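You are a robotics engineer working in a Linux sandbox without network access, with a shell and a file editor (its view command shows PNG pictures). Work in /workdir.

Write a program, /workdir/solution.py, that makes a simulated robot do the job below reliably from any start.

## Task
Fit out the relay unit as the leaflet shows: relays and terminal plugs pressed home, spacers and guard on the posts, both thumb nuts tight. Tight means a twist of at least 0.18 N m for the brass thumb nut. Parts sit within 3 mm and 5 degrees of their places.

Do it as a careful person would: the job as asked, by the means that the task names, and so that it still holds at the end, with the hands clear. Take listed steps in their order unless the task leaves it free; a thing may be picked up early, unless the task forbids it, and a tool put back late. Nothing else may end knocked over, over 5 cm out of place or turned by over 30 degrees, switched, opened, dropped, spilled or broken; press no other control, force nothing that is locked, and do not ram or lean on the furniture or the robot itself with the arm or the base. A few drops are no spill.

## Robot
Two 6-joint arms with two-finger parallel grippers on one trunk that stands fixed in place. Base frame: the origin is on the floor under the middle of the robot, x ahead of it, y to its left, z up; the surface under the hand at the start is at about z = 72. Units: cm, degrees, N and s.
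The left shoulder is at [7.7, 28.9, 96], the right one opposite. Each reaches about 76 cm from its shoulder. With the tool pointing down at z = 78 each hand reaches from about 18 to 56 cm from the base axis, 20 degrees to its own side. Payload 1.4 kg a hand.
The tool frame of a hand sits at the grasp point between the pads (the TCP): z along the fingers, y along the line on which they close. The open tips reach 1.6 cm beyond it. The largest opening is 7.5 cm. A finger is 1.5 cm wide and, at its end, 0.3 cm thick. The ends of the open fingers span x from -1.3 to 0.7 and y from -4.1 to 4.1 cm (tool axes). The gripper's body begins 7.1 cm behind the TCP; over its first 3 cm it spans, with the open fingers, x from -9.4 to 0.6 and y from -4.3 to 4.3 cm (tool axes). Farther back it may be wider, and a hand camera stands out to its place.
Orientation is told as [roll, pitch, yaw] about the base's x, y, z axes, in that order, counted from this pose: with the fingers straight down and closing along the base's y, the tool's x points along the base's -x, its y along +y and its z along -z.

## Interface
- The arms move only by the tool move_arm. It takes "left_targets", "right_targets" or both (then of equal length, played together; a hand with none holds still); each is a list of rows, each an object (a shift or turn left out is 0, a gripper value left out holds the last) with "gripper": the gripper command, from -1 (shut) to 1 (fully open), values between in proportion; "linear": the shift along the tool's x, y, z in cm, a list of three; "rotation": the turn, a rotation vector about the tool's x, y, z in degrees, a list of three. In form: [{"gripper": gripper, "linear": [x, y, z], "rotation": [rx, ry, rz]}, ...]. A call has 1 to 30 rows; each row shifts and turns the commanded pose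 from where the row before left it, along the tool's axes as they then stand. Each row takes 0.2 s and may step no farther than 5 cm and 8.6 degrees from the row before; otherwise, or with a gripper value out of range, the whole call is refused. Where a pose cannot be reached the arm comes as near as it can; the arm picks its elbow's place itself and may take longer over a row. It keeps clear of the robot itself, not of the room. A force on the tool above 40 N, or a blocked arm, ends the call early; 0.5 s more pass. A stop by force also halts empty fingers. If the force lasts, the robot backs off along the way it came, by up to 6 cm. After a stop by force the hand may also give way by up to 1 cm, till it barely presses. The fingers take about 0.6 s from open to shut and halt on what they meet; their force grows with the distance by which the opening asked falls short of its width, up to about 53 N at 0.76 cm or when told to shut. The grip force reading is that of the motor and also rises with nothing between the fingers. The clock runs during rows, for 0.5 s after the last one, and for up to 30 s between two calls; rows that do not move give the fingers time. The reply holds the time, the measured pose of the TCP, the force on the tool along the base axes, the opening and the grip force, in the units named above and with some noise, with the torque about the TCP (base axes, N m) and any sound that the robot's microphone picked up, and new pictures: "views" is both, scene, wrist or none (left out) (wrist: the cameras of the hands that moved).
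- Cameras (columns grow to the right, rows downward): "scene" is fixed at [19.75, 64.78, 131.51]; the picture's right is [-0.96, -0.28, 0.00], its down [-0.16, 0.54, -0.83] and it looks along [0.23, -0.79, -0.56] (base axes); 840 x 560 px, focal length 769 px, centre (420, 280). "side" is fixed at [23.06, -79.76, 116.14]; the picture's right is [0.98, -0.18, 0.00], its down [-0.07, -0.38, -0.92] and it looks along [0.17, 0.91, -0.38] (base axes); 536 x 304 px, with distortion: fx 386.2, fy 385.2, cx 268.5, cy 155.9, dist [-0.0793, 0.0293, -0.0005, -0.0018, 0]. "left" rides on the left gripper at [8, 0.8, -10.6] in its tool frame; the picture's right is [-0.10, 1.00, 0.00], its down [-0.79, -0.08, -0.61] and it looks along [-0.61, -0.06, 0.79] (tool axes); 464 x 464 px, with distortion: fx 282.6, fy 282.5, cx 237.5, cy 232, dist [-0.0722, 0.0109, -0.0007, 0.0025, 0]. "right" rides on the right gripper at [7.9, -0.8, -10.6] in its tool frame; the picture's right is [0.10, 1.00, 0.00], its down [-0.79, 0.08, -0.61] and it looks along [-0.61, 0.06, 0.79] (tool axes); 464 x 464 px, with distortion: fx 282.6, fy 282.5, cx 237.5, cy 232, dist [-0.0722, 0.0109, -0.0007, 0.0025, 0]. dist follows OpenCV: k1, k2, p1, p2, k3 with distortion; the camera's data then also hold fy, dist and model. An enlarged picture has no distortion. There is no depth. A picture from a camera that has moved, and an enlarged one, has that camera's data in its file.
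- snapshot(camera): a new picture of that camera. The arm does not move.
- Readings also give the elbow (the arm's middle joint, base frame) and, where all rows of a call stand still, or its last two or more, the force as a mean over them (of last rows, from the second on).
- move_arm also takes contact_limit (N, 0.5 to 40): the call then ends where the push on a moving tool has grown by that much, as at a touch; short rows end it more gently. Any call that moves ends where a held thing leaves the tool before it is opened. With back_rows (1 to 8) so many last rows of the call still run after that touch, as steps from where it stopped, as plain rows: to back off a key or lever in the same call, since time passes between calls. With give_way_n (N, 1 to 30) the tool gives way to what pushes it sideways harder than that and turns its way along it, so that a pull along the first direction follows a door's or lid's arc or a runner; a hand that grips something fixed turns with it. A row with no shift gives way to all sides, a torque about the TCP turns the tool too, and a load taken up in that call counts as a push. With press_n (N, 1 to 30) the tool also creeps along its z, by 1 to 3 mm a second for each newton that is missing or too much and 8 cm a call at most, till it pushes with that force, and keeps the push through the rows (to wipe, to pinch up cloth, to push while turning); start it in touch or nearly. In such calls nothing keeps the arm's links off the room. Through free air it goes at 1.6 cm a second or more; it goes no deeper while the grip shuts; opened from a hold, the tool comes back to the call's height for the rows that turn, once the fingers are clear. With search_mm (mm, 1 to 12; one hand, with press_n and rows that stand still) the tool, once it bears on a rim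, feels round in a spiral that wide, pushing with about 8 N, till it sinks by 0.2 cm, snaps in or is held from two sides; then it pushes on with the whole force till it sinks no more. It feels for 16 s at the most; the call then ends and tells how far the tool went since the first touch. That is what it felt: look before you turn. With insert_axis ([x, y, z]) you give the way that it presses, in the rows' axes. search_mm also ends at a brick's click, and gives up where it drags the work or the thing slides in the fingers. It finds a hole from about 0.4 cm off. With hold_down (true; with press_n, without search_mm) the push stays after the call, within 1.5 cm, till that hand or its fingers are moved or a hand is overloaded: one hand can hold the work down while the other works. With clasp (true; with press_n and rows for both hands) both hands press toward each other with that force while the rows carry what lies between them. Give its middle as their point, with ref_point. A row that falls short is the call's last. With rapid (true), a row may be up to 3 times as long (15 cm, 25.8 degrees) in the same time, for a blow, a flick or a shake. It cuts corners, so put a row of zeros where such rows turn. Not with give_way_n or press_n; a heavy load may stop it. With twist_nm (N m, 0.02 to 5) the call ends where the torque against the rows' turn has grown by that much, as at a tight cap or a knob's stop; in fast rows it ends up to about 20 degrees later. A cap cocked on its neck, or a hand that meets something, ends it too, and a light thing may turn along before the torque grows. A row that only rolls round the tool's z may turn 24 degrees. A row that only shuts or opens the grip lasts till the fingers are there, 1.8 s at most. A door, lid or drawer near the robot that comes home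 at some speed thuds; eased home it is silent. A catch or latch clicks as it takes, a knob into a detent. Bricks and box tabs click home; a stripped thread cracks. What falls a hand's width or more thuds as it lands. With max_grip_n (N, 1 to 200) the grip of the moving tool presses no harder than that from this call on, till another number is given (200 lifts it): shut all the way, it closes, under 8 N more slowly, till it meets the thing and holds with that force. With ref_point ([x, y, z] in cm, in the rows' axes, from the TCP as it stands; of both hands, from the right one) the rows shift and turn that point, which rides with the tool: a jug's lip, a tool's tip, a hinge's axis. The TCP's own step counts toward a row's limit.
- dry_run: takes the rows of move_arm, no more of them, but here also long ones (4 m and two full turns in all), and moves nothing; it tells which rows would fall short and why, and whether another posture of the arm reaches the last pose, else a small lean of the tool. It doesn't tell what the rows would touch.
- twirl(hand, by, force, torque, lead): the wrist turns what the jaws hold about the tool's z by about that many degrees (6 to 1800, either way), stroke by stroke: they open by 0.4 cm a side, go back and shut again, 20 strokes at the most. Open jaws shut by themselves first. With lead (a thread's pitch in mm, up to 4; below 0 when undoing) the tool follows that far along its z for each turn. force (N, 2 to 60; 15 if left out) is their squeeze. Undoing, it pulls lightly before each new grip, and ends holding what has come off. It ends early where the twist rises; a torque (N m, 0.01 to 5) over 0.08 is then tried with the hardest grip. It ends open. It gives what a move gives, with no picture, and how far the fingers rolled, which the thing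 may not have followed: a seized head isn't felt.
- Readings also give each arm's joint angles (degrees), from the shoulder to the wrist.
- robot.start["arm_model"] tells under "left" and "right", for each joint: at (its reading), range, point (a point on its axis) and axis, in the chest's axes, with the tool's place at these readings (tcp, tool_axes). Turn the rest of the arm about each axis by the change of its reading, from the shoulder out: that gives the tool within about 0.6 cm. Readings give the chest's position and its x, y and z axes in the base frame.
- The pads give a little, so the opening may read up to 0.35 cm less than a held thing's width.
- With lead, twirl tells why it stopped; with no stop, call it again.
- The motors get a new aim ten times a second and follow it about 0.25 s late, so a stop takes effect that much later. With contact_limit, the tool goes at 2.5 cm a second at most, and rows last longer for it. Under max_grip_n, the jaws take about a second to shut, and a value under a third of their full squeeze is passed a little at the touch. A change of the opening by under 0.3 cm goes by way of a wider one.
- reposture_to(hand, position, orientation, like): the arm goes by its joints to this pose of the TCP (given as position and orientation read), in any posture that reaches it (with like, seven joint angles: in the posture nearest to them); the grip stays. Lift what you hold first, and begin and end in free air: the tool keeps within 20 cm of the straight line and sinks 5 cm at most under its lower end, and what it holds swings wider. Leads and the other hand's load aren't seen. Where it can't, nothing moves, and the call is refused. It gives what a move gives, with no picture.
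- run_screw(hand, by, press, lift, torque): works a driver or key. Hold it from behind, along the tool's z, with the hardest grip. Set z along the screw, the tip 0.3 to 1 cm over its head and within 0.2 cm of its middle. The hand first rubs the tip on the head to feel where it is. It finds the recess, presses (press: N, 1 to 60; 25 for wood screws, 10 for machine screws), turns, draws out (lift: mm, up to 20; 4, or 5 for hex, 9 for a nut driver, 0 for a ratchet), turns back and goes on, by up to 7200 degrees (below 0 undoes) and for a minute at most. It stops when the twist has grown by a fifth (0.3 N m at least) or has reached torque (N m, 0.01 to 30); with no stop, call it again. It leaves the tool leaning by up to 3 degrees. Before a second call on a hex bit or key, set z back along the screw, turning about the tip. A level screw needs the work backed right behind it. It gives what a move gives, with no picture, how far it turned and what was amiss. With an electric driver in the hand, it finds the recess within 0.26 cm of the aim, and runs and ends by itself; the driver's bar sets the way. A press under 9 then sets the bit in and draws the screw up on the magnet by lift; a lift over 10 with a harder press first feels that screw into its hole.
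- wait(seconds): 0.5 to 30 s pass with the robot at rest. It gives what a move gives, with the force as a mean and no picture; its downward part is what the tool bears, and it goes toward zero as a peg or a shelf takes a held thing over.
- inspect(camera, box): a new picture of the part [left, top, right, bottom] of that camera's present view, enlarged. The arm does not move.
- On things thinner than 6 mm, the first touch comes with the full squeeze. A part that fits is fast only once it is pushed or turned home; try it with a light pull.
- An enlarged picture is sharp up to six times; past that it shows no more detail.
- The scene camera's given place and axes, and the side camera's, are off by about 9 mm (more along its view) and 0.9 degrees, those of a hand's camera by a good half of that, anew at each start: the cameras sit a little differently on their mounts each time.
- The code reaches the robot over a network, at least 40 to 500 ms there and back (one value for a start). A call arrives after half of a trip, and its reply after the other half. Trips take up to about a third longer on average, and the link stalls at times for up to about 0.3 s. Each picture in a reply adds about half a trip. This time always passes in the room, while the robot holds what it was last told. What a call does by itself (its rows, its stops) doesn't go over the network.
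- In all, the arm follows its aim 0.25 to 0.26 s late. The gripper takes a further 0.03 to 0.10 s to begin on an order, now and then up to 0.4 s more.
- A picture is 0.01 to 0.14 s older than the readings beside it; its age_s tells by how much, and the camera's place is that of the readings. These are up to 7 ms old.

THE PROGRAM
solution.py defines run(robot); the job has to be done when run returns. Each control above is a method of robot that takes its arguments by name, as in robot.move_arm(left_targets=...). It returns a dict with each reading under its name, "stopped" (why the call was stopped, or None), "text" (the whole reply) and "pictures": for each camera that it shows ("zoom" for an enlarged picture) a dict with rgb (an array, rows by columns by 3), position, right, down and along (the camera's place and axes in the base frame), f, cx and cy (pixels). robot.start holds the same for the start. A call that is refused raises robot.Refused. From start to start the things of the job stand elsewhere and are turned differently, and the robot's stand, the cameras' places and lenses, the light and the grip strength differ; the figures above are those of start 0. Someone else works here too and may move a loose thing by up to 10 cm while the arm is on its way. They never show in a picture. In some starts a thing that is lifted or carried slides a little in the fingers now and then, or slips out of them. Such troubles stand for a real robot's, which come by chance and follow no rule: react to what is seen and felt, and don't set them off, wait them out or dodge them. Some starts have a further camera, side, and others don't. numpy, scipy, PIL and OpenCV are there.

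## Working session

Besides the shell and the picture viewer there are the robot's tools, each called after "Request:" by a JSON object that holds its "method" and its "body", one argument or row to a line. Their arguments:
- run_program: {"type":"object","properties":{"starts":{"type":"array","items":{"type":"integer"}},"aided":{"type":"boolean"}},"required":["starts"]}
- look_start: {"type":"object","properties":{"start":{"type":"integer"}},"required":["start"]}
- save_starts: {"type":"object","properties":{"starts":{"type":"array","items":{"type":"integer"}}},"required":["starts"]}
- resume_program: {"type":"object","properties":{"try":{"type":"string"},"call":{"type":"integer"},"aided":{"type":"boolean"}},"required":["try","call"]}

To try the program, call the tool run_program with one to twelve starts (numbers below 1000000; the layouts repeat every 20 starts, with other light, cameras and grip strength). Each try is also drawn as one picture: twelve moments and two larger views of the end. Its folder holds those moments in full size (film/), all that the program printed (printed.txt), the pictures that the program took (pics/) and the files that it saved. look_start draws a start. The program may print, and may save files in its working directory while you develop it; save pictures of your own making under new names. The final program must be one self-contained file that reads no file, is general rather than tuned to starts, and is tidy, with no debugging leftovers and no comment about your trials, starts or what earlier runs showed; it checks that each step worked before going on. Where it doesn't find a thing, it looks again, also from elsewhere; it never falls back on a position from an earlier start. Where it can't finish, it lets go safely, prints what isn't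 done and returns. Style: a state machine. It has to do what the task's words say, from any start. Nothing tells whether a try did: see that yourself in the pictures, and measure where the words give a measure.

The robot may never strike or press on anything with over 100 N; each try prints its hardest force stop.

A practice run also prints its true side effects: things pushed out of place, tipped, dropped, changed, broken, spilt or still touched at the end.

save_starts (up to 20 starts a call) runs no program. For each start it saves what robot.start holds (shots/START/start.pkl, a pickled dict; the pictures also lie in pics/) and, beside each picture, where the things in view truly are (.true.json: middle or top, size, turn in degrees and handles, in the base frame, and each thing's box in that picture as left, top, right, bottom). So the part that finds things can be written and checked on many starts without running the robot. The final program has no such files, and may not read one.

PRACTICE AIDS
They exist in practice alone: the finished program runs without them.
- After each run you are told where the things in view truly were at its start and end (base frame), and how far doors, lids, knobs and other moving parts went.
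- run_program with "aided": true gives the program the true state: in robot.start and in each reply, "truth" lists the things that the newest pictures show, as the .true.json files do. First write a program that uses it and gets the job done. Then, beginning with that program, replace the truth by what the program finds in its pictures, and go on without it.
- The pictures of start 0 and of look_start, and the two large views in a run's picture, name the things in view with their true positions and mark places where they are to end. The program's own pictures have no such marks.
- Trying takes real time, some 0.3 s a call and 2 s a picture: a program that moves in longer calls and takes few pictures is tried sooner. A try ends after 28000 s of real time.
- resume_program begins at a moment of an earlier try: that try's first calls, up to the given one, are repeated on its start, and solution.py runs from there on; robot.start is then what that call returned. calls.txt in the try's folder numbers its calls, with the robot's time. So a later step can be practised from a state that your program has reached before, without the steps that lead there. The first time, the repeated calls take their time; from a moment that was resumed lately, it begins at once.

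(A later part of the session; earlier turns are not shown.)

```bash
cd /workdir; cat src/b_models.py; cat dev/smoke.sh dev/pk.py
```

```text
# -------------------------------------------------------------------- shapes

def rectangle(x0, x1, y0, y1, z):
    return np.array([(x0, y0, z), (x1, y0, z), (x1, y1, z), (x0, y1, z)], float)


def circle(x, y, z, radius, corners=16):
    a = np.arange(corners) * 2 * np.pi / corners
    return np.c_[x + radius * np.cos(a), y + radius * np.sin(a), np.full(corners, z)]


def rounded(half_x, half_y, radius, z):
    a = (np.arange(4)[:, None] * 90 + np.linspace(0, 90, 4)).ravel() * RAD
    corners = np.repeat([(1, 1), (-1, 1), (-1, -1), (1, -1)], 4, axis=0) * (half_x - radius, half_y - radius)
    return np.c_[corners + radius * np.c_[np.cos(a), np.sin(a)], np.full(16, z)]


def face_planes(points):
    planes = ConvexHull(points).equations
    return planes[np.unique(planes.round(4), axis=0, return_index=True)[1]]


def scatter(polygon, count):
    """Evenly spread points on a convex polygon."""
    a, b = polygon[1:-1] - polygon[0], polygon[2:] - polygon[0]
    share = np.r_[0, np.cumsum(norm(np.cross(a, b)) + 1e-12)]
    place = np.interp((np.arange(count) + 0.5) / max(count, 1) * share[-1], share, np.arange(len(share)))
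    k, far, side = place.astype(int), np.sqrt(place % 1)[:, None], (np.arange(count)[:, None] * 0.618034 + 0.5) % 1
    return polygon[0] + far * (a[k] * side + b[k] * (1 - side))


def area_vector(polygon):
    return np.cross(polygon, np.roll(polygon, -1, 0)).sum(0) / 2


class Shape:
    """A rigid thing as a camera sees it: edges, coloured spots on its surface, and convex solids."""

    def __init__(self, grain=0.2):
        self.grain = grain
        self.solids, self.lines, self.spots, self.variants = [], [], [], [self]

    def include(self, other, T, density=1.0):
        """Adds another shape at the pose T, with its points that much thinned out."""
        R = T[:3, :3]
        self.lines += [(apply(T, a), apply(T, b), R @ left, R @ right, blended, length * density)
                       for a, b, left, right, blended, length in other.lines]
        self.spots += [(apply(T, p), R @ normal, colour, area / density ** 2)
                       for p, normal, colour, area in other.spots[::round(density ** -2)]]
        self.solids += [(apply(T, corners), planes @ inverse(T)) for corners, planes in other.solids]
        return self

    def line(self, a, b, left, right, blended=False):
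        self.lines.append((a, b, left, right, blended, norm(b - a) / (0.6 * self.grain)))

    def face(self, polygon, normal, colour, weight=1.0, fineness=1.0):
        area = norm(area_vector(polygon))
        if colour and area > 0.01:
            count = max(1, round(area * fineness / self.grain ** 2))
            self.spots += [(p, normal, colour, weight * area / count) for p in scatter(polygon, count)]

    def loft(self, rings, colour, top=None, smooth=False, blended=(), unseen=()):
        """A convex solid through rings of corners. Smooth sides and blended rings show only as an outline."""
        rings = np.array(rings, float)
        count, centre = rings.shape[1], rings.mean((0, 1))

        def outward(polygon, tint):
            normal = unit(area_vector(polygon))
            normal *= np.sign(normal @ (polygon.mean(0) - centre))
            self.face(polygon, normal, tint)
            return normal

        sides = [[outward(np.array([a[i - 1], a[i], b[i], b[i - 1]]), colour) for i in range(count)]
                 for a, b in zip(rings, rings[1:])]
        normals = [[outward(rings[0], top or colour)] * count] + sides + [[outward(rings[-1], top or colour)] * count]
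        for k, ring in enumerate(rings):
            for i in range(count):
                if k not in unseen:
                    self.line(ring[i - 1], ring[i], normals[k][i], normals[k + 1][i], k in blended)
                if k < len(sides):
                    self.line(ring[i], rings[k + 1][i], sides[k][i], sides[k][(i + 1) % count], smooth)
        self.solids.append((rings.reshape(-1, 3), face_planes(rings.reshape(-1, 3))))

    def block(self, x0, x1, y0, y1, z0, z1, colour, **options):
        self.loft([rectangle(x0, x1, y0, y1, z) for z in (z0, z1)], colour, **options)

    def rod(self, x, y, z0, z1, radius, colour, corners=24, **options):
        self.loft([circle(x, y, z, radius, corners) for z in (z0, z1)], colour, smooth=True, **options)

    def mark(self, polygon, normal, colour, weight=2.0):
        """A flat patch of another colour."""
        polygon = np.array(polygon, float)
        inward = np.cross(area_vector(polygon), np.roll(polygon, -1, 0) - polygon)
        if self.spots:
            offsets = np.array([spot[0] for spot in self.spots])[:, None] - polygon
            covered = ((offsets * inward).sum(-1) > 0).all(1) & (abs(offsets[:, 0] @ normal) < 0.1)
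            self.spots = [spot for spot, gone in zip(self.spots, covered) if not gone]
        self.face(polygon, normal, colour, weight, 2)
        for i in range(len(polygon)):
            self.line(polygon[i - 1], polygon[i], normal, normal)

    def finish(self):
        a, b, left, right, blended, length = map(np.array, zip(*self.lines))
        counts = np.maximum(1, np.round(length)).astype(int)
        k = np.repeat(np.arange(len(a)), counts)
        along = np.concatenate([(np.arange(c) + 0.5) / c for c in counts])[:, None]
        self.edge, self.tangent = a[k] + (b - a)[k] * along, unit(b - a)[k]
        self.edge_normals, self.blended = np.stack([left[k], right[k]]), blended[k]
        self.edge_weight = np.minimum(1, length / counts)[k]
        self.corners = np.concatenate([corners for corners, _ in self.solids] or [self.edge])
        self.bounds = np.array([self.corners.min(0), self.corners.max(0)])
        self.centre, self.radius = self.bounds.mean(0), norm(np.ptp(self.bounds, axis=0)) / 2
        if self.spots:
            spot, normal, colour, area = map(np.array, zip(*self.spots))
            bare = np.flatnonzero(~self.hides(spot + 0.03 * normal, spot + 0.04 * normal))
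            bare = np.random.default_rng(0).permutation(bare)
            self.spot, self.spot_normal, self.spot_area = spot[bare], normal[bare], area[bare]
            self.colours, self.spot_colour = np.unique(colour[bare], return_inverse=True)
        return self

    def hides(self, points, eye):
        """Which points have a solid between them and the eye."""
        hidden = np.zeros(len(points), bool)
        for _, planes in self.solids:
            a = points @ planes[:, :3].T + planes[:, 3] + 0.012
            b = eye @ planes[:, :3].T + planes[:, 3] + 0.012
            t = a / np.where(a == b, 1e-12, a - b)
            enter = np.where(a > 0, np.where(b <= 0, t, 2), 0).max(1)
            hidden |= enter < np.where((a <= 0) & (b > 0), t, 1).min(1)
        return hidden


# ----------------------------------------------------------- the job's things
# The work frame has its origin in the middle of the circuit board's top, x away from the robot and z up.
# A part's frame has its origin in the middle of the face it is seated on, and the work frame's axes once fitted.

TABLE_Z, BOARD_Z = -1.96, -1.06
TABLE = (-21.2, 27.5, -31.7, 24.2)
BOARD = (-17.17, 6.63, -24.86, 19.86)
SOCKET_X, SOCKET_YS, SOCKET_Z = 1.8, (-3.7, 0.0, 3.7), 1.0
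RELAY_PINS = ((-0.8, 0.65), (-0.8, -0.65), (0.8, 0.35), (0.8, -0.35))
HEADER_X, HEADER_PITCH, HEADER_Z = -2.89, 0.875, 0.77
HEADERS = {'orange': (5.0, 2), 'green': (0.5, 3), 'blue': (-4.6, 4)}
POST_X, POST_YS, POST_Z = 1.8, (-6.8, 6.8), 6.6
SPACER_HEIGHT, GUARD_THICKNESS, NUT_HEIGHT, THREAD = 4.9, 0.35, 1.3, 0.62
LEAFLET_WIDTH, LEAFLET_TOP = 42.0, np.array([13.6, 0.0, 29.0])


def header_offsets(ways):
    return (np.arange(ways) - (ways - 1) / 2) * HEADER_PITCH


def unit_shape(board=False):
    """The bare relay unit, alone or where it first stands on its wooden board."""
    s = Shape(1.2)
    if board:
        s.block(*BOARD, TABLE_Z, BOARD_Z, None, unseen=(0,))
        s.face(rectangle(*BOARD, BOARD_Z), EZ, 'wood', 0.15, 0.25)
    s.grain = 0.45
    s.block(-5.28, 5.28, -8.48, 8.48, BOARD_Z, -0.58, None)
    s.block(-4.8, 4.8, -8.0, 8.0, -0.16, 0.0, None, unseen=(0,))
    s.face(rectangle(-4.8, 4.8, -8.0, 8.0, 0.0), EZ, 'circuit', 1.0, 0.5)
    for y in SOCKET_YS:
        s.block(SOCKET_X - 1.4, SOCKET_X + 1.4, y - 1.1, y + 1.1, 0.0, SOCKET_Z, 'dark')
    for colour, (y, ways) in HEADERS.items():
        half = ways * HEADER_PITCH / 2 + 0.38
        s.mark(rectangle(HEADER_X - 0.97, HEADER_X + 0.97, y - half, y + half, 0.0), EZ, colour)
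        for offset in header_offsets(ways):
            s.rod(HEADER_X, y + offset, 0.1, HEADER_Z, 0.13, None, 12, unseen=(0, 1))
    for y in POST_YS:
        s.rod(POST_X, y, 0.0, POST_Z - 0.25, 0.3, None, unseen=(0, 1))
        for x in (-4.09, 4.09):
            s.mark(circle(x, 7.29 * np.sign(y), 0.06, 0.355), EZ, None)
    return s.finish()


def relay_shape():
    s, height, radius = Shape(), 3.375, 0.14
    s.block(-1.33, 1.33, -1.03, 1.03, 0.0, 0.417, 'dark')
    rings = [rounded(1.35 - radius * (1 - c), 1.05 - radius * (1 - c), radius * max(c, 0.05), height - radius * (1 - up))
             for c, up in ((1, 0), (0.866, 0.5), (0.5, 0.866), (0, 1))]
    s.loft([rounded(1.35, 1.05, radius, 0.417)] + rings, 'yellow', smooth=True, blended=(1, 2, 3, 4), unseen=(0,))
    s.spots = [spot for spot in s.spots if spot[0][2] < height - radius]
    s.mark(rectangle(-0.5, 1.27, -0.852, 0.852, height), EZ, 'pale', 1.3)
    s.block(-1.137, -0.697, -0.394, 0.394, height, height + 0.085, None)
    s.face(rectangle(-1.137, -0.697, -0.394, 0.394, height + 0.085), EZ, 'red', 4.0, 2)
    for x, y in RELAY_PINS:
        s.loft([circle(x, y, z, r, 12) for z, r in ((0, 0.14), (-0.6, 0.14), (-0.72, 0.04))], None,
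               smooth=True, blended=(1, 2), unseen=(0,))
    return s.finish()


def plug_shape(colour):
    s, ways = Shape(0.17), HEADERS[colour][1]
    half = ways * HEADER_PITCH / 2 + 0.15
    s.block(-0.75, 0.75, -half, half, 0.0, 2.0, colour)
    for y in header_offsets(ways):
        s.mark(circle(0, y, 2.035, 0.266), EZ, 'grey', 3.0)
        s.mark([(-0.75, y + side, z) for side, z in ((-0.25, 1.08), (0.25, 1.08), (0.25, 1.65), (-0.25, 1.65))],
               -EX, 'black', 3.0)
    return s.finish()


def spacer_shape():
    s = Shape(0.17)
    s.rod(0, 0, 0, SPACER_HEIGHT, 0.712, 'pale')
    for z, normal in ((0, -EZ), (SPACER_HEIGHT, EZ)):
        s.mark(circle(0, 0, z, 0.347), normal, None)
    return s.finish()


def nut_shape():
    """The nut counts as round; its variants have the corners of its rim turned every way."""
    s = Shape(0.17)
    s.rod(0, 0, 0, 0.4, 0.7, 'tarnish', unseen=(1,))
    s.rod(0, 0, 0.4, NUT_HEIGHT, 1.3, 'tarnish', 12, top='brass')
    for z, normal in ((0, -EZ), (NUT_HEIGHT, EZ)):
        s.mark(circle(0, 0, z, 0.335), normal, None)
    s.variants += [Shape().include(s, turn(EZ, yaw)).finish() for yaw in range(5, 30, 5)]
    return s.finish()


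def guard_shape():
    s = Shape(0.4)
    s.block(-1.88, 1.88, -7.985, 7.985, 0.0, GUARD_THICKNESS, None, top='metal')
    for x in (-1.88, 1.73):
        s.block(x, x + 0.15, -5.8, 5.8, -0.74, 0.0, None, unseen=(1,))
    for y in POST_YS:
        s.mark(circle(0, y, GUARD_THICKNESS, 0.375, 24), EZ, None)
    return s.finish()


def leaflet_shape():
    """The leaflet's panel and the table round its foot, from the middle of its lower edge."""
    s, half = Shape(0.7), LEAFLET_WIDTH / 2
    up = unit(LEAFLET_TOP)
    normal = np.cross(up, EY)
    s.face(np.array([-half * EY, half * EY, half * EY + up, up - half * EY]), normal, 'pale', 0.5)
    s.face(rectangle(-1, 0, -half, half, 0), EZ, 'table', 0.5)
    s.line(-half * EY, half * EY, normal, normal)
    for side in (-1, 1):
        end, inside = side * half * EY, side * (half - 1.5) * EY
        s.face(np.array([end, inside, inside + 4 * up, end + 4 * up]), normal, 'pale', 3.0, 4)
        s.face(rectangle(0, 4, side * half, side * (half + 1.5), 0), EZ, 'table', 3.0, 4)
        s.line(end, end + 20 * up, normal, normal)
    corners = np.array([edge + side * half * EY for edge in (0 * up, LEAFLET_TOP, 15 * EX) for side in (-1, 1)])
    s.solids.append((corners, face_planes(corners)))
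    return s.finish()


def finger_shape(opening):
    """Both fingers in the tool frame, with the edges that the hand's camera sees against the background."""
    outline = np.array([(0.58, 2.154, -4.5), (0.561, 0.762, -1.1), (0.58, 0.274, 1.6), (0.58, 0, 1.6),
                        (-0.555, 0.009, 1.6), (-2.0, 0.022, 0), (-3.87, 0.153, -2)])
    tip = np.r_[outline[1:6], [(0.58, 0, -1.1), (-0.555, 0.274, 1.6), (-2.0, 0.5, 0), (-3.0, 0, -1.1), (-3.0, 0.76, -1.1)]]
    root = np.r_[tip[tip[:, 2] == -1.1], rectangle(-6.5, 0.58, 0, 2.154, -4.5), rectangle(-9.4, 0.58, 0, 2.4, -5.8)]
    s = Shape(0.25)
    for side in (-1, 1):
        line, *solids = ((points + EY * opening / 2) * (1, side, 1) for points in (outline, tip, root))
        for a, b in zip(line, line[1:]):
            s.line(a, b, EX, EX)
        s.solids += [(corners, face_planes(corners)) for corners in solids]
    body = np.r_[rectangle(-9.4, 0.7, -6.2, 6.2, -5.8), rectangle(-9.4, 0.7, -6.2, 6.2, -10)]
    s.solids.append((body, face_planes(body)))
    return s.finish()
# loads solution.py and runs it up to the first robot call
mkdir -p /tmp/smoke && cd /tmp/smoke && rm -f * && python3 - <<'P'
import runpy,pickle,ast,builtins
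src=open('/workdir/solution.py').read()
g=runpy.run_path('/workdir/solution.py')
tree=ast.parse(src);defined=set(dir(builtins))
for n in ast.walk(tree):
    if isinstance(n,ast.Name) and not isinstance(n.ctx,ast.Load): defined.add(n.id)
    if isinstance(n,(ast.FunctionDef,ast.ClassDef)): defined.add(n.name)
    if isinstance(n,ast.arg): defined.add(n.arg)
    if isinstance(n,ast.alias): defined.add((n.asname or n.name).split('.')[0])
    if isinstance(n,ast.ExceptHandler) and n.name: defined.add(n.name)
print('undefined',{n.id for n in ast.walk(tree) if isinstance(n,ast.Name) and n.id not in defined})
attrs={n.attr for n in ast.walk(tree) if isinstance(n,ast.Attribute) and not isinstance(n.ctx,ast.Load)}|defined
print('unknown attrs',{n.attr for n in ast.walk(tree) if isinstance(n,ast.Attribute) and isinstance(n.value,ast.Name) and n.value.id in('self','arm','bench','part','kind','view','hold','fit','shape') and n.attr not in attrs})
class Stop(BaseException): pass
class R:
    start=pickle.load(open('/workdir/shots/1/start.pkl','rb'))
    class Refused(Exception): pass
    def move_arm(s,**k): raise Stop
try: g['run'](R())
except Stop: print('reached first move')
P
import sys,re,glob
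for run in sorted(glob.glob('/workdir/runs/'+sys.argv[1])):
    kind=None;line=''
    for l in open(run+'/out.txt'):
        l=l.rstrip()
        if l.startswith('## '):
            if line: print(line);line=''
            kind=l.split(' clock')[0][3:]
            on=kind.startswith('INSERT') and re.search(sys.argv[2],kind)
            if on: print(run[-10:],kind)
        elif kind and on:
            if l.startswith(' peck'):
                if line: print(line)
                line=' '+l[6:];first=True
            elif l.startswith('  push'):
                m=re.match(r'  push (\S+) .*F \[(\S+) (\S+) (\S+)\]',l);line+=f' >{float(m[1]):.1f} F{float(m[4]):.0f}'+('!' if 'heard' in l else '')
            elif l.startswith('  measured') and line:
                v=l.split('[')[1].rstrip(']').split();line+=' ('+' '.join(v[:3])+(' t%.1f'%((float(v[3])**2+float(v[4])**2)**.5))+')'
            elif l.startswith('SETB'): line+=' '+l[17:]
```

```bash
cd /workdir/dev; python3 pk.py '021_*' 'relay' | cut -c1-230
```

```text
1_start123 INSERT relay
 [0.00 0.00] (0.08 -0.10 1.10 t0.2) >-0.1 F3 (-0.05 -0.00 0.66 t0.1) >3.0 F6 >5.5 F7 (-0.06 0.00 0.48 t0.3) >8.0 F10 >11.0 F12!
1_start123 INSERT relay
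 [0.00 0.00] (-0.08 0.08 1.11 t0.4) >-0.1 F4 (-0.01 0.12 0.73 t0.4) >3.0 F6 >5.5 F7 (-0.02 0.11 0.56 t0.5) >8.0 F10 >11.0 F12!
1_start123 INSERT relay
 [0.00 0.00] (-0.00 0.03 1.29 t0.4) >-0.1 F4 (0.16 -0.04 0.79 t0.4) >3.0 F6 >5.5 F8 (0.16 -0.05 0.80 t0.6)
 [-0.03 0.00] (0.01 -0.01 1.21 t0.6) >-0.1 F4 (-0.07 0.04 0.79 t0.2) >3.0 F6 >5.5 F8 (-0.06 0.05 0.79 t0.1)
 [0.00 -0.06] (0.09 -0.12 1.17 t0.2) >-0.1 F3 (0.01 -0.16 0.68 t0.1) >3.0 F6 >5.5 F8 (0.01 -0.16 0.49 t0.2) >8.0 F8 >11.0 F9!
1_start124 INSERT relay
 [0.00 0.00] (0.01 0.01 1.12 t0.2) >-0.1 F3 (0.01 0.07 0.70 t0.4) >3.0 F6 >5.5 F8 (0.00 0.07 0.51 t0.4) >8.0 F9 >11.0 F10!
1_start124 INSERT relay
 [0.00 0.00] (0.01 -0.01 1.14 t0.1) >-0.1 F4 (-0.00 0.08 0.62 t0.6) >3.0 F6 >5.5 F8 (-0.00 0.07 0.48 t0.8) >8.0 F9 >11.0 F11!
1_start124 INSERT relay
 [0.00 0.00] (0.02 -0.07 1.21 t0.4) >-0.1 F3 (-0.06 -0.01 0.64 t0.2) >3.0 F5 >5.5 F8 (-0.07 -0.00 0.45 t0.0) >8.0 F10 >11.0 F13 >14.0 F14!
1_start126 INSERT relay
 [0.00 0.00] (-0.04 0.19 1.17 t0.2) >-0.1 F3 (-0.03 -0.00 0.70 t0.1) >3.0 F4 >5.5 F8 (-0.02 0.01 0.42 t0.6) >8.0 F9 >11.0 F12!
1_start126 INSERT relay
 [0.00 0.00] (-0.05 0.07 1.12 t0.3) >-0.1 F2 (-0.07 0.02 0.72 t0.3) >3.0 F6 >5.5 F7 (-0.07 0.02 0.52 t0.3) >8.0 F11 >11.0 F10!
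1_start126 INSERT relay
 [0.00 0.00] (0.09 -0.07 1.19 t0.0) >-0.1 F2 (-0.04 -0.00 0.77 t0.4) >3.0 F5 >5.5 F6 (-0.03 -0.00 0.47 t0.6) >8.0 F9 >11.0 F11!
1_start128 INSERT relay
 [0.00 0.00] (0.17 -0.03 1.34 t0.2) >-0.1 F3 (0.24 -0.01 0.75 t0.4) >3.0 F6 >5.5 F9 (0.30 0.04 0.76 t0.7)
 [0.00 0.00] (-0.19 0.06 1.14 t0.6) >-0.1 F2 (-0.06 -0.00 0.66 t0.1) >3.0 F6 >5.5 F6 (-0.07 -0.00 0.51 t0.1) >8.0 F9 >11.0 F10!
1_start128 INSERT relay
 [0.00 0.00] (-0.06 -0.01 0.81 t0.6) >-0.1 F3 (-0.07 -0.01 0.69 t0.5) >3.0 F5 >5.5 F7 (-0.07 0.00 0.50 t0.5) >8.0 F11 >11.0 F10!
1_start128 INSERT relay
 [0.00 0.00] (0.04 -0.17 0.72 t1.2) >-0.1 F4 (0.53 0.06 0.82 t1.1)
 [0.00 0.00] (0.24 0.08 1.38 t1.2) >-0.1 F4 (0.15 0.10 0.73 t0.4) >3.0 F5 >5.5 F8 (0.19 -0.27 0.80 t1.6)
 [-0.03 0.00] (-0.23 -0.12 1.05 t0.3) >-0.1 F2 (0.09 0.44 0.75 t0.7)
 [-0.03 0.00] (0.01 -0.57 1.12 t0.1) >-0.1 F2 (-0.12 -0.11 0.76 t0.5) >3.0 F5 >5.5 F9 (-0.09 -0.13 0.77 t0.3)
 [0.00 0.00] (-0.11 0.75 1.09 t0.4) >-0.1 F2 (0.28 0.62 0.73 t0.3)
 [0.00 0.00] (-0.01 -1.01 1.54 t0.4) >-0.1 F4 (0.02 -0.32 0.78 t1.1)
 [0.00 0.00] (0.04 0.08 1.19 t0.1) >-0.1 F3 (0.25 -0.10 0.76 t0.7) >3.0 F5 >5.5 F8 (0.27 -0.12 0.76 t0.3)
 [0.00 0.03] (-0.18 -0.05 1.21 t0.4) >-0.1 F3 (0.19 -0.21 0.78 t1.3) >3.0 F6 >5.5 F9 (0.22 -0.23 0.77 t0.9)
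 [-0.03 0.03] (-0.01 0.24 1.19 t0.4) >-0.1 F3 (0.00 0.01 0.64 t1.4) >3.0 F6 >5.5 F8 (-0.00 -0.01 0.45 t0.8) >8.0 F8 >11.0 F12!
1_start131 INSERT relay
 [0.00 0.00] (0.04 0.19 0.97 t0.4) >-0.1 F2 (0.01 0.10 0.71 t1.0) >3.0 F6 >5.5 F8 (0.01 0.11 0.51 t1.0) >8.0 F8 >11.0 F11 >14.0 F14!
1_start131 INSERT relay
 [0.00 0.00] (-0.02 0.04 1.07 t0.2) >-0.1 F4 (0.01 0.09 0.68 t1.2) >3.0 F6 >5.5 F7 (0.00 0.11 0.59 t1.2) >8.0 F9 >11.0 F11!
1_start131 INSERT relay
 [0.00 0.00] (-0.04 0.09 1.06 t0.2) >-0.1 F4 (-0.00 -0.04 0.77 t1.3) >3.0 F7 >5.5 F9 (0.00 -0.05 0.62 t1.4)
 [0.00 0.06] (-0.00 -0.07 0.69 t0.5) >-0.1 F0 (-0.00 -0.05 0.85 t0.4) >3.0 F2 >5.5 F4 (-0.01 -0.05 0.78 t0.8)
 [0.00 0.09] (-0.06 0.38 1.23 t0.2) >-0.1 F4 (0.26 0.06 0.90 t0.5) >3.0 F7 >5.5 F10 (0.30 -0.05 0.90 t0.7)
 [-0.03 0.09] (-0.12 0.24 0.92 t0.3) >-0.1 F4 (-0.00 -0.03 0.79 t1.8) >3.0 F6 >5.5 F7 (-0.01 -0.05 0.61 t1.8)
 [-0.03 0.12] (-0.12 0.14 1.28 t0.5) >-0.1 F3 (0.00 -0.06 0.79 t0.3) >3.0 F4 >5.5 F8 (0.00 -0.06 0.70 t0.3)
 [-0.03 0.15] (-0.12 0.17 1.00 t0.1) >-0.1 F4 (0.13 0.07 0.90 t0.5) >3.0 F8 >5.5 F10 (0.15 0.04 0.90 t0.4)
 [-0.09 0.12] (-0.04 0.18 1.02 t0.6) >-0.1 F7 (-0.01 -0.04 0.81 t1.8) >3.0 F6 >5.5 F9 (-0.01 -0.04 0.63 t2.1)
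 [-0.09 0.15] (-0.03 0.17 0.94 t0.2) >-0.1 F3 (-0.01 -0.05 0.82 t1.0) >3.0 F6 >5.5 F7 (-0.00 -0.06 0.68 t1.0)
 [-0.09 0.15] (-0.11 0.47 0.94 t0.4) >-0.1 F3 (0.08 0.11 0.90 t0.3) >3.0 F6 >5.5 F9 (0.09 0.09 0.89 t0.4)
 [-0.15 0.12] (-0.13 0.17 1.11 t1.3) >-0.1 F4 (-0.02 0.15 0.90 t0.3) >3.0 F8 >5.5 F11 (-0.01 0.12 0.90 t0.2) the relay did not go onto its seat')
1_start131 INSERT relay
 [0.00 0.00] (-0.00 -0.00 1.23 t0.2) >-0.1 F3 (0.02 -0.03 0.62 t0.4) >3.0 F5 >5.5 F8 (0.02 0.00 0.47 t0.6) >8.0 F9 >11.0 F12!
1_start134 INSERT relay
 [0.00 0.00] (0.01 -0.02 1.00 t0.3) >-0.1 F2 (0.23 -0.01 0.76 t0.4) >3.0 F5 >5.5 F7 (0.24 -0.00 0.75 t0.5)
 [0.00 0.00] (-0.11 0.18 1.26 t0.2) >-0.1 F3 (-0.03 0.20 0.76 t0.4) >3.0 F7 >5.5 F8 (-0.02 0.19 0.76 t0.7)
 [0.00 -0.03] (-0.08 -0.07 1.09 t0.3) >-0.1 F3 (-0.04 0.02 0.74 t0.1) >3.0 F3 >5.5 F5 (-0.03 0.04 0.55 t0.3) >8.0 F9 >11.0 F12 >14.0 F14!
1_start134 INSERT relay
 [0.00 0.00] (0.17 0.05 1.15 t0.2) >-0.1 F3 (0.01 -0.08 0.73 t0.4) >3.0 F5 >5.5 F7 (0.01 -0.07 0.55 t0.6) >8.0 F9 >11.0 F10!
1_start134 INSERT relay
 [0.00 0.00] (0.03 0.06 1.16 t0.1) >-0.1 F2 (-0.01 0.00 0.63 t0.3) >3.0 F4 >5.5 F6 (-0.01 -0.00 0.52 t0.6) >8.0 F9 >11.0 F9!
1_start135 INSERT relay
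 [0.00 0.00] (-0.10 0.08 1.12 t0.3) >-0.1 F5 (0.00 -0.06 0.65 t0.2) >3.0 F8 >5.5 F8 (-0.00 -0.06 0.52 t0.2) >8.0 F10 >11.0 F10!
1_start135 INSERT relay
 [0.00 0.00] (-0.04 -0.04 1.03 t0.0) >-0.1 F5 (0.01 -0.08 0.67 t0.2) >3.0 F7 >5.5 F9 (0.00 -0.06 0.44 t0.1) >8.0 F10 >11.0 F12!
1_start135 INSERT relay
 [0.00 0.00] (0.14 -0.21 1.15 t0.2) >-0.1 F5 (-0.04 0.01 0.64 t0.3) >3.0 F6 >5.5 F10 (-0.03 0.02 0.47 t0.3) >8.0 F9 >11.0 F11!
1_start138 INSERT relay
 [0.00 0.00] (0.01 0.01 1.23 t0.1) >-0.1 F4 (0.01 0.06 0.65 t0.4) >3.0 F6 >5.5 F8 (0.01 0.08 0.50 t0.4) >8.0 F10 >11.0 F11!
1_start138 INSERT relay
 [0.00 0.00] (0.04 0.14 1.18 t0.1) >-0.1 F4 (0.01 0.12 0.66 t0.2) >3.0 F5 >5.5 F6 (0.01 0.12 0.52 t0.4) >8.0 F9 >11.0 F12!
1_start138 INSERT relay
 [0.00 0.00] (0.07 0.13 1.22 t0.2) >-0.1 F3 (0.01 0.01 0.72 t1.4) >3.0 F5 >5.5 F7 (0.02 0.00 0.48 t0.3) >8.0 F10 >11.0 F13!
1_start140 INSERT relay
 [0.00 0.00] (0.18 -0.03 1.21 t0.5) >-0.1 F4 (0.00 0.08 0.66 t0.3) >3.0 F5 >5.5 F9 (0.00 0.08 0.50 t0.6) >8.0 F10 >11.0 F12!
1_start140 INSERT relay
 [0.00 0.00] (-0.25 0.02 0.92 t0.3) >-0.1 F3 (0.00 -0.06 0.74 t0.3) >3.0 F5 >5.5 F8 (0.01 -0.07 0.57 t0.3) >8.0 F10 >11.0 F12!
1_start140 INSERT relay
 [0.00 0.00] (0.04 0.07 1.24 t0.0) >-0.1 F2 (-0.06 0.00 0.71 t0.2) >3.0 F6 >5.5 F7 (-0.06 0.00 0.49 t0.6) >8.0 F10 >11.0 F11 >14.0 F14!
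1_start149 INSERT relay
 [0.00 0.00] (-0.05 -0.21 1.28 t0.1) >-0.1 F2 (-0.06 0.00 0.70 t0.1) >3.0 F5 >5.5 F7 (-0.06 -0.01 0.53 t0.2) >8.0 F9 >11.0 F11!
1_start149 INSERT relay
 [0.00 0.00] (-0.01 0.15 0.98 t0.5) >-0.1 F2 (0.02 0.13 0.71 t0.1) >3.0 F4 >5.5 F6 (0.02 0.13 0.53 t0.2) >8.0 F8 >11.0 F10!
1_start149 INSERT relay
 [0.00 0.00] (0.04 -0.11 1.18 t0.2) >-0.1 F4 (-0.05 -0.00 0.64 t0.2) >3.0 F6 >5.5 F8 (-0.07 -0.00 0.49 t0.2) >8.0 F9 >11.0 F14!
1_start150 INSERT relay
 [0.00 0.00] (-0.07 -0.07 1.01 t0.1) >-0.1 F4 (-0.01 -0.10 0.72 t0.2) >3.0 F5 >5.5 F7 (-0.01 -0.10 0.55 t0.3) >8.0 F10 >11.0 F10 >14.0 F14!
1_start150 INSERT relay
 [0.00 0.00] (0.09 0.01 1.11 t0.2) >-0.1 F2 (0.01 -0.06 0.69 t0.2) >3.0 F5 >5.5 F7 (0.01 -0.07 0.47 t0.6) >8.0 F8 >11.0 F10!
1_start150 INSERT relay
 [0.00 0.00] (-0.07 0.07 1.23 t0.3) >-0.1 F5 (0.01 -0.03 0.80 t0.2) >3.0 F6 >5.5 F10 (0.03 -0.05 0.79 t0.3)
 [-0.03 0.06] (-0.07 -0.03 1.07 t0.1) >-0.1 F4 (-0.03 -0.05 0.81 t0.3) >3.0 F6 >5.5 F8 (0.00 -0.05 0.80 t0.4)
 [0.03 0.09] (0.04 0.45 0.99 t2.3) >-0.1 F2 (0.02 0.19 0.66 t0.1) >3.0 F6 >5.5 F8 (0.01 0.20 0.51 t0.5) >8.0 F8 >11.0 F10!
1_start152 INSERT relay
 [0.00 0.00] (-0.15 0.02 0.90 t0.2) >-0.1 F3 (0.01 -0.05 0.65 t0.3) >3.0 F5 >5.5 F7 (0.01 -0.05 0.50 t0.5) >8.0 F9 >11.0 F11!
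1_start152 INSERT relay
 [0.00 0.00] (0.02 -0.09 1.17 t0.1) >-0.1 F5 (0.13 0.00 0.77 t0.3) >3.0 F6 >5.5 F8 (0.14 -0.00 0.77 t0.4)
 [-0.03 0.00] (-0.11 -0.01 1.05 t0.4) >-0.1 F4 (-0.04 -0.00 0.65 t0.1) >3.0 F6 >5.5 F6 (-0.05 -0.01 0.48 t0.1) >8.0 F10 >11.0 F11!
1_start152 INSERT relay
 [0.00 0.00] (0.10 -0.06 1.20 t0.2) >-0.1 F5 (0.23 0.04 0.77 t0.4) >3.0 F6 >5.5 F9 (0.25 0.05 0.76 t0.4)
 [0.00 0.00] (-0.09 0.04 1.14 t0.1) >-0.1 F2 (-0.06 0.01 0.72 t0.4) >3.0 F4 >5.5 F7 (-0.07 0.01 0.53 t0.4) >8.0 F8 >11.0 F12 >14.0 F14!
```

```bash
cd /workdir/dev; python3 pk.py '021_*' 'plug' | cut -c1-200; python3 pk.py '021_*' 'spacer|guard' | cut -c1-200
```

```text
1_start123 INSERT orange plug
 [0.00 0.00] (-0.15 0.01 1.13 t0.3) >-0.0 F3 (0.09 -0.00 0.54 t0.7) >3.0 F6 >5.5 F9 (0.10 -0.01 0.35 t0.8) >8.0 F9 >11.0 F11!
1_start123 INSERT green plug
 [0.00 0.00] (0.00 -0.09 1.25 t0.1) >-0.0 F5 (-0.00 0.01 0.63 t0.1) >3.0 F7 >5.5 F9 (-0.00 0.01 0.46 t0.8) >8.0 F10 >11.0 F12!
1_start123 INSERT blue plug
 [0.00 0.00] (-0.07 0.08 1.36 t0.5) >-0.0 F4 (-0.21 -0.01 0.78 t0.3) >3.0 F6 >5.5 F9 (-0.18 0.00 0.78 t0.5)
 [0.03 0.00] (-0.02 0.09 1.20 t0.2) >-0.0 F4 (-0.01 0.02 0.58 t0.2) >3.0 F6 >5.5 F9 (0.01 0.02 0.43 t0.2) >8.0 F10 >11.0 F12 >14.0 F14!
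1_start124 INSERT orange plug
 [0.00 0.00] (-0.16 -0.13 1.09 t0.5) >-0.0 F4 (0.13 -0.01 0.51 t0.4) >3.0 F5 >5.5 F7 (0.19 0.00 0.34 t2.6) >8.0 F8 >11.0 F11 >14.0 F15!
1_start124 INSERT green plug
 [0.00 0.00] (-0.08 -0.14 1.18 t0.1) >-0.0 F3 (0.18 0.12 0.77 t0.5) >3.0 F4 >5.5 F8 (0.20 0.12 0.78 t0.5)
 [0.00 0.00] (0.03 -0.05 1.17 t0.7) >-0.0 F3 (0.01 0.01 0.62 t0.2) >3.0 F4 >5.5 F8 (0.00 0.01 0.51 t0.4) >8.0 F9 >11.0 F11!
1_start124 INSERT blue plug
 [0.00 0.00] (0.04 0.10 1.36 t0.2) >-0.0 F4 (0.05 0.22 0.74 t0.8) >3.0 F7 >5.5 F10 (0.07 0.27 0.73 t1.0)
 [0.00 0.00] (-0.07 -0.03 1.30 t0.3) >-0.0 F4 (0.15 0.06 0.73 t0.9) >3.0 F7 >5.5 F8 (0.16 0.08 0.73 t1.2)
 [-0.03 -0.03] (0.04 -0.15 1.11 t0.4) >-0.0 F2 (0.14 0.06 0.73 t0.8) >3.0 F7 >5.5 F9 (0.15 0.08 0.73 t0.6)
 [-0.06 -0.03] (-0.21 -0.19 1.19 t0.6) >-0.0 F3 (-0.01 0.11 0.59 t0.7) >3.0 F6 >5.5 F6 (0.01 0.11 0.41 t1.0) >8.0 F9 >11.0 F11 >14.0 F13!
1_start126 INSERT orange plug
 [0.00 0.00] (-0.08 -0.04 1.19 t0.1) >-0.0 F2 (0.13 -0.03 0.46 t0.7) >3.0 F6 >5.5 F7 (0.15 -0.03 0.31 t0.7) >8.0 F10 >11.0 F11!
1_start126 INSERT green plug
 [0.00 0.00] (-0.05 0.01 1.26 t0.1) >-0.0 F2 (0.01 0.02 0.65 t0.3) >3.0 F7 >5.5 F9 (-0.02 0.02 0.44 t0.3) >8.0 F10 >11.0 F12!
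1_start126 INSERT blue plug
 [0.00 0.00] (0.04 -0.01 1.30 t0.1) >-0.0 F3 (0.10 0.03 0.55 t0.9) >3.0 F5 >5.5 F7 (0.10 0.02 0.36 t1.0) >8.0 F9 >11.0 F11 >14.0 F14!
1_start128 INSERT orange plug
 [0.00 0.00] (-0.19 0.06 1.46 t0.7) >-0.0 F3 (0.45 -0.12 0.76 t1.0)
 [0.00 0.00] (0.07 0.09 1.25 t0.1) >-0.0 F2 (0.07 -0.01 0.59 t0.8) >3.0 F6 >5.5 F8 (0.04 -0.00 0.43 t0.9) >8.0 F11 >11.0 F11!
1_start128 INSERT green plug
 [0.00 0.00] (-0.06 -0.02 0.97 t0.3) >-0.0 F2 (0.01 0.10 0.60 t0.2) >3.0 F4 >5.5 F7 (0.01 0.08 0.46 t0.3) >8.0 F9 >11.0 F10!
1_start128 INSERT blue plug
 [0.00 0.00] (0.06 -0.03 1.10 t0.2) >-0.0 F3 (0.05 -0.01 0.66 t0.2) >3.0 F6 >5.5 F7 (-0.00 -0.01 0.38 t0.2) >8.0 F9 >11.0 F12 >14.0 F16!
1_start131 INSERT orange plug
 [0.00 0.00] (0.20 -0.21 1.14 t0.4) >-0.0 F2 (0.10 0.00 0.68 t0.4) >3.0 F5 >5.5 F7 (0.01 0.16 0.31 t0.3) >8.0 F10 >11.0 F11!
1_start131 INSERT green plug
 [0.00 0.00] (-0.04 0.11 1.45 t0.2) >-0.0 F3 (0.15 0.15 0.75 t0.4) >3.0 F6 >5.5 F9 (0.16 0.15 0.74 t0.1)
 [0.00 0.00] (-0.06 -0.22 0.83 t0.5) >-0.0 F4 (0.00 0.01 0.59 t0.2) >3.0 F5 >5.5 F8 (0.01 0.00 0.44 t0.2) >8.0 F10 >11.0 F11!
1_start131 INSERT blue plug
 [0.00 0.00] (0.22 -0.08 1.34 t1.1) >-0.0 F2 (0.08 -0.00 0.56 t0.4) >3.0 F5 >5.5 F8 (0.08 -0.00 0.37 t0.6) >8.0 F9 >11.0 F12 >14.0 F12!
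1_start134 INSERT orange plug
 [0.00 0.00] (0.22 0.08 1.26 t0.3) >-0.0 F2 (0.18 0.04 0.53 t0.3) >3.0 F7 >5.5 F7 (0.18 0.03 0.36 t0.3) >8.0 F9 >11.0 F11 >14.0 F13!
1_start134 INSERT green plug
 [0.00 0.00] (-0.05 -0.06 1.19 t0.1) >-0.0 F4 (0.02 0.03 0.61 t0.4) >3.0 F6 >5.5 F8 (-0.02 0.02 0.49 t0.6) >8.0 F10 >11.0 F10!
1_start134 INSERT blue plug
 [0.00 0.00] (-0.06 -0.12 1.06 t0.1) >-0.0 F2 (0.12 0.02 0.60 t0.7) >3.0 F5 >5.5 F7 (0.11 0.02 0.39 t0.7) >8.0 F9 >11.0 F11 >14.0 F13!
1_start135 INSERT orange plug
 [0.00 0.00] (-0.06 -0.12 1.14 t0.2) >-0.0 F4 (0.20 0.02 0.71 t0.8) >3.0 F7 >5.5 F9 (0.23 0.04 0.69 t1.0)
 [-0.03 0.00] (-0.02 -0.15 1.14 t0.6) >-0.0 F5 (0.07 -0.07 0.71 t0.2) >3.0 F6 >5.5 F10 (0.09 -0.03 0.70 t0.5)
 [-0.06 0.03] (-0.21 0.07 1.07 t0.4) >-0.0 F3 (0.06 0.11 0.62 t0.6) >3.0 F6 >5.5 F8 (0.03 0.11 0.42 t0.6) >8.0 F11 >11.0 F11 >14.0 F14!
1_start135 INSERT green plug
 [0.00 0.00] (0.06 -0.20 1.22 t0.2) >-0.0 F4 (0.02 -0.01 0.61 t0.4) >3.0 F7 >5.5 F8 (0.00 -0.01 0.47 t0.8) >8.0 F11 >11.0 F11!
1_start135 INSERT blue plug
 [0.00 0.00] (-0.13 -0.03 1.11 t0.3) >-0.0 F3 (0.02 0.07 0.53 t0.5) >3.0 F5 >5.5 F7 (0.01 0.08 0.36 t0.8) >8.0 F10 >11.0 F12 >14.0 F13!
1_start138 INSERT orange plug
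 [0.00 0.00] (-0.00 0.07 1.15 t0.2) >-0.0 F5 (-0.04 0.05 0.69 t0.0) >3.0 F7 >5.5 F8 (0.12 0.00 0.33 t0.7) >8.0 F10 >11.0 F13 >14.0 F14!
1_start138 INSERT green plug
 [0.00 0.00] (0.03 0.03 1.17 t0.3) >-0.0 F4 (0.01 -0.01 0.62 t0.1) >3.0 F9 >5.5 F9 (0.01 -0.01 0.40 t0.2) >8.0 F12 >11.0 F11!
1_start138 INSERT blue plug
 [0.00 0.00] (-0.08 -0.07 1.27 t0.2) >-0.0 F4 (0.08 0.02 0.58 t0.3) >3.0 F6 >5.5 F7 (0.09 0.02 0.35 t0.4) >8.0 F10 >11.0 F10!
1_start140 INSERT orange plug
 [0.00 0.00] (-0.07 0.19 1.34 t0.4) >-0.0 F2 (0.17 0.03 0.52 t0.3) >3.0 F4 >5.5 F7 (0.18 0.03 0.33 t0.4) >8.0 F8 >11.0 F10!
1_start140 INSERT green plug
 [0.00 0.00] (0.09 -0.06 1.17 t0.2) >-0.0 F3 (0.03 0.01 0.64 t0.3) >3.0 F6 >5.5 F8 (0.00 0.00 0.49 t0.3) >8.0 F10 >11.0 F11 >14.0 F13!
1_start140 INSERT blue plug
 [0.00 0.00] (0.00 -0.05 1.22 t0.1) >-0.0 F3 (0.07 0.01 0.57 t0.2) >3.0 F5 >5.5 F8 (0.06 0.02 0.38 t0.1) >8.0 F10 >11.0 F11 >14.0 F13!
1_start149 INSERT orange plug
 [0.00 0.00] (-0.02 0.02 1.22 t0.2) >-0.0 F3 (0.14 0.01 0.54 t1.4) >3.0 F7 >5.5 F9 (0.09 0.01 0.34 t0.8) >8.0 F11 >11.0 F13!
1_start149 INSERT green plug
 [0.00 0.00] (-0.24 0.12 0.92 t0.5) >-0.0 F3 (0.12 -0.22 0.76 t0.4) >3.0 F7 >5.5 F7 (0.14 -0.23 0.75 t0.3)
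 [0.00 0.00] (-0.08 -0.05 1.31 t0.5) >-0.0 F2 (0.01 -0.03 0.64 t0.6) >3.0 F5 >5.5 F7 (0.01 -0.03 0.43 t0.6) >8.0 F10 >11.0 F13 >14.0 F15!
1_start149 INSERT blue plug
 [0.00 0.00] (-0.09 -0.08 1.11 t0.2) >-0.0 F4 (-0.01 0.01 0.55 t0.5) >3.0 F6 >5.5 F8 (0.03 -0.00 0.40 t0.2) >8.0 F10 >11.0 F12!
1_start150 INSERT orange plug
 [0.00 0.00] (0.02 -0.15 1.16 t0.3) >-0.0 F3 (0.15 0.04 0.54 t0.4) >3.0 F6 >5.5 F8 (0.15 0.04 0.32 t0.7) >8.0 F9 >11.0 F10!
1_start150 INSERT green plug
 [0.00 0.00] (-0.12 -0.17 1.09 t0.6) >-0.0 F4 (0.19 0.07 0.75 t0.5) >3.0 F6 >5.5 F8 (0.22 0.09 0.73 t0.6)
 [-0.03 0.00] (0.00 -0.07 1.02 t0.6) >-0.0 F2 (0.10 -0.08 0.76 t0.9) >3.0 F3 >5.5 F8 (-0.01 0.04 0.46 t0.9) >8.0 F8 >11.0 F12 >14.0 F13!
1_start150 INSERT blue plug
 [0.00 0.00] (-0.03 0.18 1.32 t0.4) >-0.0 F4 (0.01 0.14 0.59 t0.5) >3.0 F6 >5.5 F7 (-0.01 0.13 0.31 t0.5) >8.0 F9 >11.0 F10!
1_start152 INSERT orange plug
 [0.00 0.00] (0.09 -0.03 1.27 t0.2) >-0.0 F2 (0.04 -0.09 0.61 t0.4) >3.0 F5 >5.5 F8 (0.00 -0.09 0.33 t0.3) >8.0 F9 >11.0 F11!
1_start152 INSERT green plug
 [0.00 0.00] (-0.07 0.02 1.25 t0.1) >-0.0 F2 (0.00 0.08 0.62 t0.1) >3.0 F7 >5.5 F8 (0.01 0.05 0.43 t0.4) >8.0 F10 >11.0 F11!
1_start152 INSERT blue plug
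 [0.00 0.00] (-0.05 0.09 1.27 t0.2) >-0.0 F4 (-0.03 -0.01 0.72 t0.4) >3.0 F7 >5.5 F8 (0.17 0.11 0.72 t0.4)
 [0.06 0.03] (0.04 0.05 1.17 t0.6) >-0.0 F2 (-0.01 0.12 0.51 t0.5) >3.0 F5 >5.5 F8 (0.01 0.10 0.42 t0.5) >8.0 F9 >11.0 F10!
1_start123 INSERT spacer
 [0.00 0.00] (0.02 -0.12 7.08 t0.1) >5.8 F-1 (-0.04 -0.06 5.82 t0.3) >-0.3 F1 (-0.00 -0.10 -0.10 t0.5)
1_start123 INSERT spacer
 [0.00 0.00] (-0.05 0.06 6.84 t0.2) >5.8 F1 (0.04 0.07 5.90 t0.2) >-0.3 F1 (0.03 0.05 -0.06 t0.9)
1_start123 INSERT guard
 [0.00 0.00] (0.02 -0.09 2.24 t0.2) >0.9 F4 (0.05 0.11 1.68 t0.2)
 [-0.03 -0.03] (-0.22 0.06 1.96 t0.2) >0.9 F-0 (-0.05 -0.02 1.16 t0.3) >-0.3 F3 (0.01 0.01 0.49 t0.1) >2.0 F3 >4.0 F5
1_start124 INSERT spacer
 [0.00 0.00] (-0.10 0.12 6.64 t0.9) >5.8 F3 (0.18 0.09 6.28 t0.2)
 [-0.03 0.00] (-0.10 0.05 6.94 t0.0) >5.8 F1 (0.02 -0.06 6.03 t0.2) >-0.3 F20 (0.09 -0.15 5.04 t0.6) >2.0 F3 >4.0 F8
1_start124 INSERT spacer
 [0.00 0.00] (-0.01 -0.07 7.03 t0.0) >5.8 F1 (-0.02 -0.10 5.88 t0.1) >-0.3 F1 the spacer is not seen as it should sit in the fingers')
1_start124 INSERT guard
 [0.00 0.00] (-0.01 -0.04 2.19 t0.3) >0.9 F0 (0.02 -0.02 1.15 t0.1) >-0.3 F2 (0.05 -0.04 0.43 t0.2) >2.0 F4 >4.0 F4
1_start126 INSERT spacer
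 [0.00 0.00] (0.13 -0.04 7.37 t0.4) >5.8 F1 (0.08 -0.00 5.78 t0.3) >-0.3 F2 (0.06 0.05 -0.11 t0.2)
1_start126 INSERT spacer
 [0.00 0.00] (-0.05 -0.10 7.14 t0.1) >5.8 F0 (0.03 -0.08 5.76 t0.2) >-0.3 F1 (0.10 -0.12 0.12 t0.2)
1_start126 INSERT guard
 [0.00 0.00] (0.00 0.04 2.16 t0.1) >0.9 F-0 (0.01 -0.00 0.95 t0.1) >-0.3 F2 (0.06 0.00 0.10 t1.3)
1_start128 INSERT spacer
 the spacer is not seen as it should sit in the fingers')
1_start128 INSERT spacer
 the spacer is not seen as it should sit in the fingers')
1_start128 INSERT spacer
 the spacer is not seen as it should sit in the fingers')
1_start128 INSERT spacer
 the spacer is not seen as it should sit in the fingers')
1_start128 INSERT spacer
 [0.00 0.00] the spacer is not seen as it should sit in the fingers')
1_start131 INSERT spacer
 [0.00 0.00] (-0.06 0.13 7.20 t0.1) >5.8 F1 (-0.00 0.04 5.87 t0.1) >-0.3 F1 (0.04 0.12 -0.14 t0.5)
1_start134 INSERT spacer
 [0.00 0.00] (-0.02 -0.24 6.98 t0.2) >5.8 F2 the spacer is not seen as it should sit in the fingers')
1_start134 INSERT spacer
 [0.00 0.00] (0.00 0.01 7.00 t0.2) >5.8 F0 (0.06 0.05 5.87 t0.4) >-0.3 F0 (0.08 0.03 -0.03 t0.5)
1_start134 INSERT spacer
 the spacer is not seen as it should sit in the fingers')
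1_start134 INSERT spacer
 [0.00 0.00] the spacer is not seen as it should sit in the fingers')
1_start134 INSERT spacer
 the spacer is not seen as it should sit in the fingers')
1_start134 INSERT spacer
 the spacer is not seen as it should sit in the fingers')
1_start134 INSERT spacer
 the spacer is not seen as it should sit in the fingers')
1_start135 INSERT spacer
 [0.00 0.00] (-0.18 0.06 6.72 t0.2) >5.8 F-0 (0.01 0.12 6.03 t0.1) >-0.3 F22 (0.08 0.14 5.08 t0.5) >2.0 F4 >4.0 F9
1_start135 INSERT spacer
 [0.00 0.00] (0.05 -0.04 7.05 t0.2) >5.8 F1 (-0.04 0.07 5.78 t0.4) >-0.3 F3 (-0.04 0.13 -0.13 t0.5)
1_start135 INSERT guard
 [0.00 0.00] (-0.01 0.02 2.10 t0.1) >0.9 F0 (0.05 0.08 0.97 t0.1) >-0.3 F2 (0.08 0.09 0.43 t0.3) >2.0 F4 >4.0 F6
1_start138 INSERT spacer
 [0.00 0.00] (0.03 0.02 7.07 t0.3) >5.8 F1 (0.03 -0.01 5.82 t0.2) >-0.3 F2 (0.02 -0.08 -0.10 t0.1)
1_start138 INSERT spacer
 [0.00 0.00] (-0.09 -0.13 7.06 t0.2) >5.8 F1 (0.03 -0.10 5.89 t0.2) >-0.3 F2 (-0.03 -0.09 -0.11 t0.7)
1_start138 INSERT guard
 [0.00 0.00] (-0.05 0.02 2.18 t0.1) >0.9 F1 (-0.00 -0.00 1.15 t0.1) >-0.3 F4 (0.01 -0.03 0.46 t0.3) >2.0 F4 >4.0 F6
1_start140 INSERT spacer
 [0.00 0.00] (0.17 0.09 7.23 t0.1) >5.8 F1 (0.03 0.02 6.01 t0.2) >-0.3 F3 (-0.03 0.12 -0.12 t0.8)
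1_start140 INSERT spacer
 [0.00 0.00] (-0.20 -0.18 7.08 t0.2) >5.8 F1 (0.06 -0.05 6.15 t0.3) >-0.3 F18 (0.10 -0.11 5.11 t1.2) >2.0 F5 >4.0 F7
1_start140 INSERT guard
 the right arm was held up on its way')
1_start140 INSERT guard
 [0.00 0.00] (0.02 0.08 2.22 t0.1) >0.9 F0 (-0.02 0.03 0.80 t0.1) >-0.3 F3 (-0.02 0.02 0.43 t0.3) >2.0 F5 >4.0 F5
1_start149 INSERT spacer
 [0.00 0.00] (0.14 -0.05 7.01 t0.2) >5.8 F1 (0.01 0.00 5.93 t0.3) >-0.3 F3 (0.02 -0.07 0.04 t1.0)
1_start149 INSERT spacer
 [0.00 0.00] (0.02 -0.08 6.92 t0.2) >5.8 F1 (-0.05 0.04 5.54 t0.2) >-0.3 F18 (0.08 0.12 5.12 t0.7) >2.0 F5 >4.0 F7
1_start149 INSERT guard
 [0.00 0.00] (-0.02 0.01 2.18 t0.2) >0.9 F0 (0.06 -0.02 1.09 t0.2) >-0.3 F3 (0.11 -0.04 0.50 t0.5) >2.0 F4 >4.0 F5
1_start149 INSERT guard
 [0.00 0.00] (-0.06 -0.03 2.26 t0.1) >0.9 F-0 (-0.05 0.02 0.57 t0.1) >-0.3 F2 (-0.05 0.01 0.49 t0.3) >2.0 F2 >4.0 F3
1_start150 INSERT spacer
 [0.00 0.00] (-0.08 0.04 6.95 t0.4) >5.8 F1 (0.06 -0.15 6.00 t0.4) >-0.3 F5 (-0.04 -0.03 -0.03 t0.9)
1_start150 INSERT spacer
 [0.00 0.00] (-0.07 0.03 7.07 t0.2) >5.8 F0 (0.06 -0.12 5.84 t0.1) >-0.3 F19 (0.06 -0.16 5.14 t2.0) >2.0 F-2 >4.0 F-0
1_start150 INSERT guard
 [0.00 0.00] (-0.07 -0.01 1.96 t0.1) >0.9 F0 (0.01 0.03 1.01 t0.2) >-0.3 F4 (0.07 -0.03 0.50 t0.5) >2.0 F4 >4.0 F4
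1_start150 INSERT guard
 [0.00 0.00] (-0.17 0.02 2.19 t0.2) >0.9 F5 (0.08 -0.18 1.67 t0.5)
 [0.00 0.03] (-0.03 0.05 2.05 t0.1) >0.9 F0 (0.09 0.01 1.05 t0.3) >-0.3 F3 (0.09 0.01 0.46 t0.5) >2.0 F4 >4.0 F6
1_start152 INSERT spacer
 [0.00 0.00] (-0.01 -0.01 6.99 t0.1) >5.8 F0 (0.06 -0.02 6.10 t0.1) >-0.3 F18 (0.10 -0.09 5.09 t1.5) >2.0 F4 >4.0 F8
1_start152 INSERT spacer
 [0.00 0.00] (-0.08 0.06 6.77 t0.2) >5.8 F1 (0.03 -0.05 5.77 t0.2) >-0.3 F1 the spacer is not seen as it should sit in the fingers')
1_start152 INSERT guard
 [0.00 0.00] (-0.02 -1.34 1.98 t0.1) >0.9 F0 (0.08 0.16 1.40 t0.7)
 [0.00 -0.03] (-0.23 -0.21 2.02 t0.1) the guard has slid too far in the fingers')
1_start152 INSERT guard
 [0.00 0.00] (0.12 0.06 2.40 t0.2) >0.9 F-1 (-0.03 -0.16 0.71 t0.3) >-0.3 F1 (0.07 -0.02 0.01 t0.6)
```

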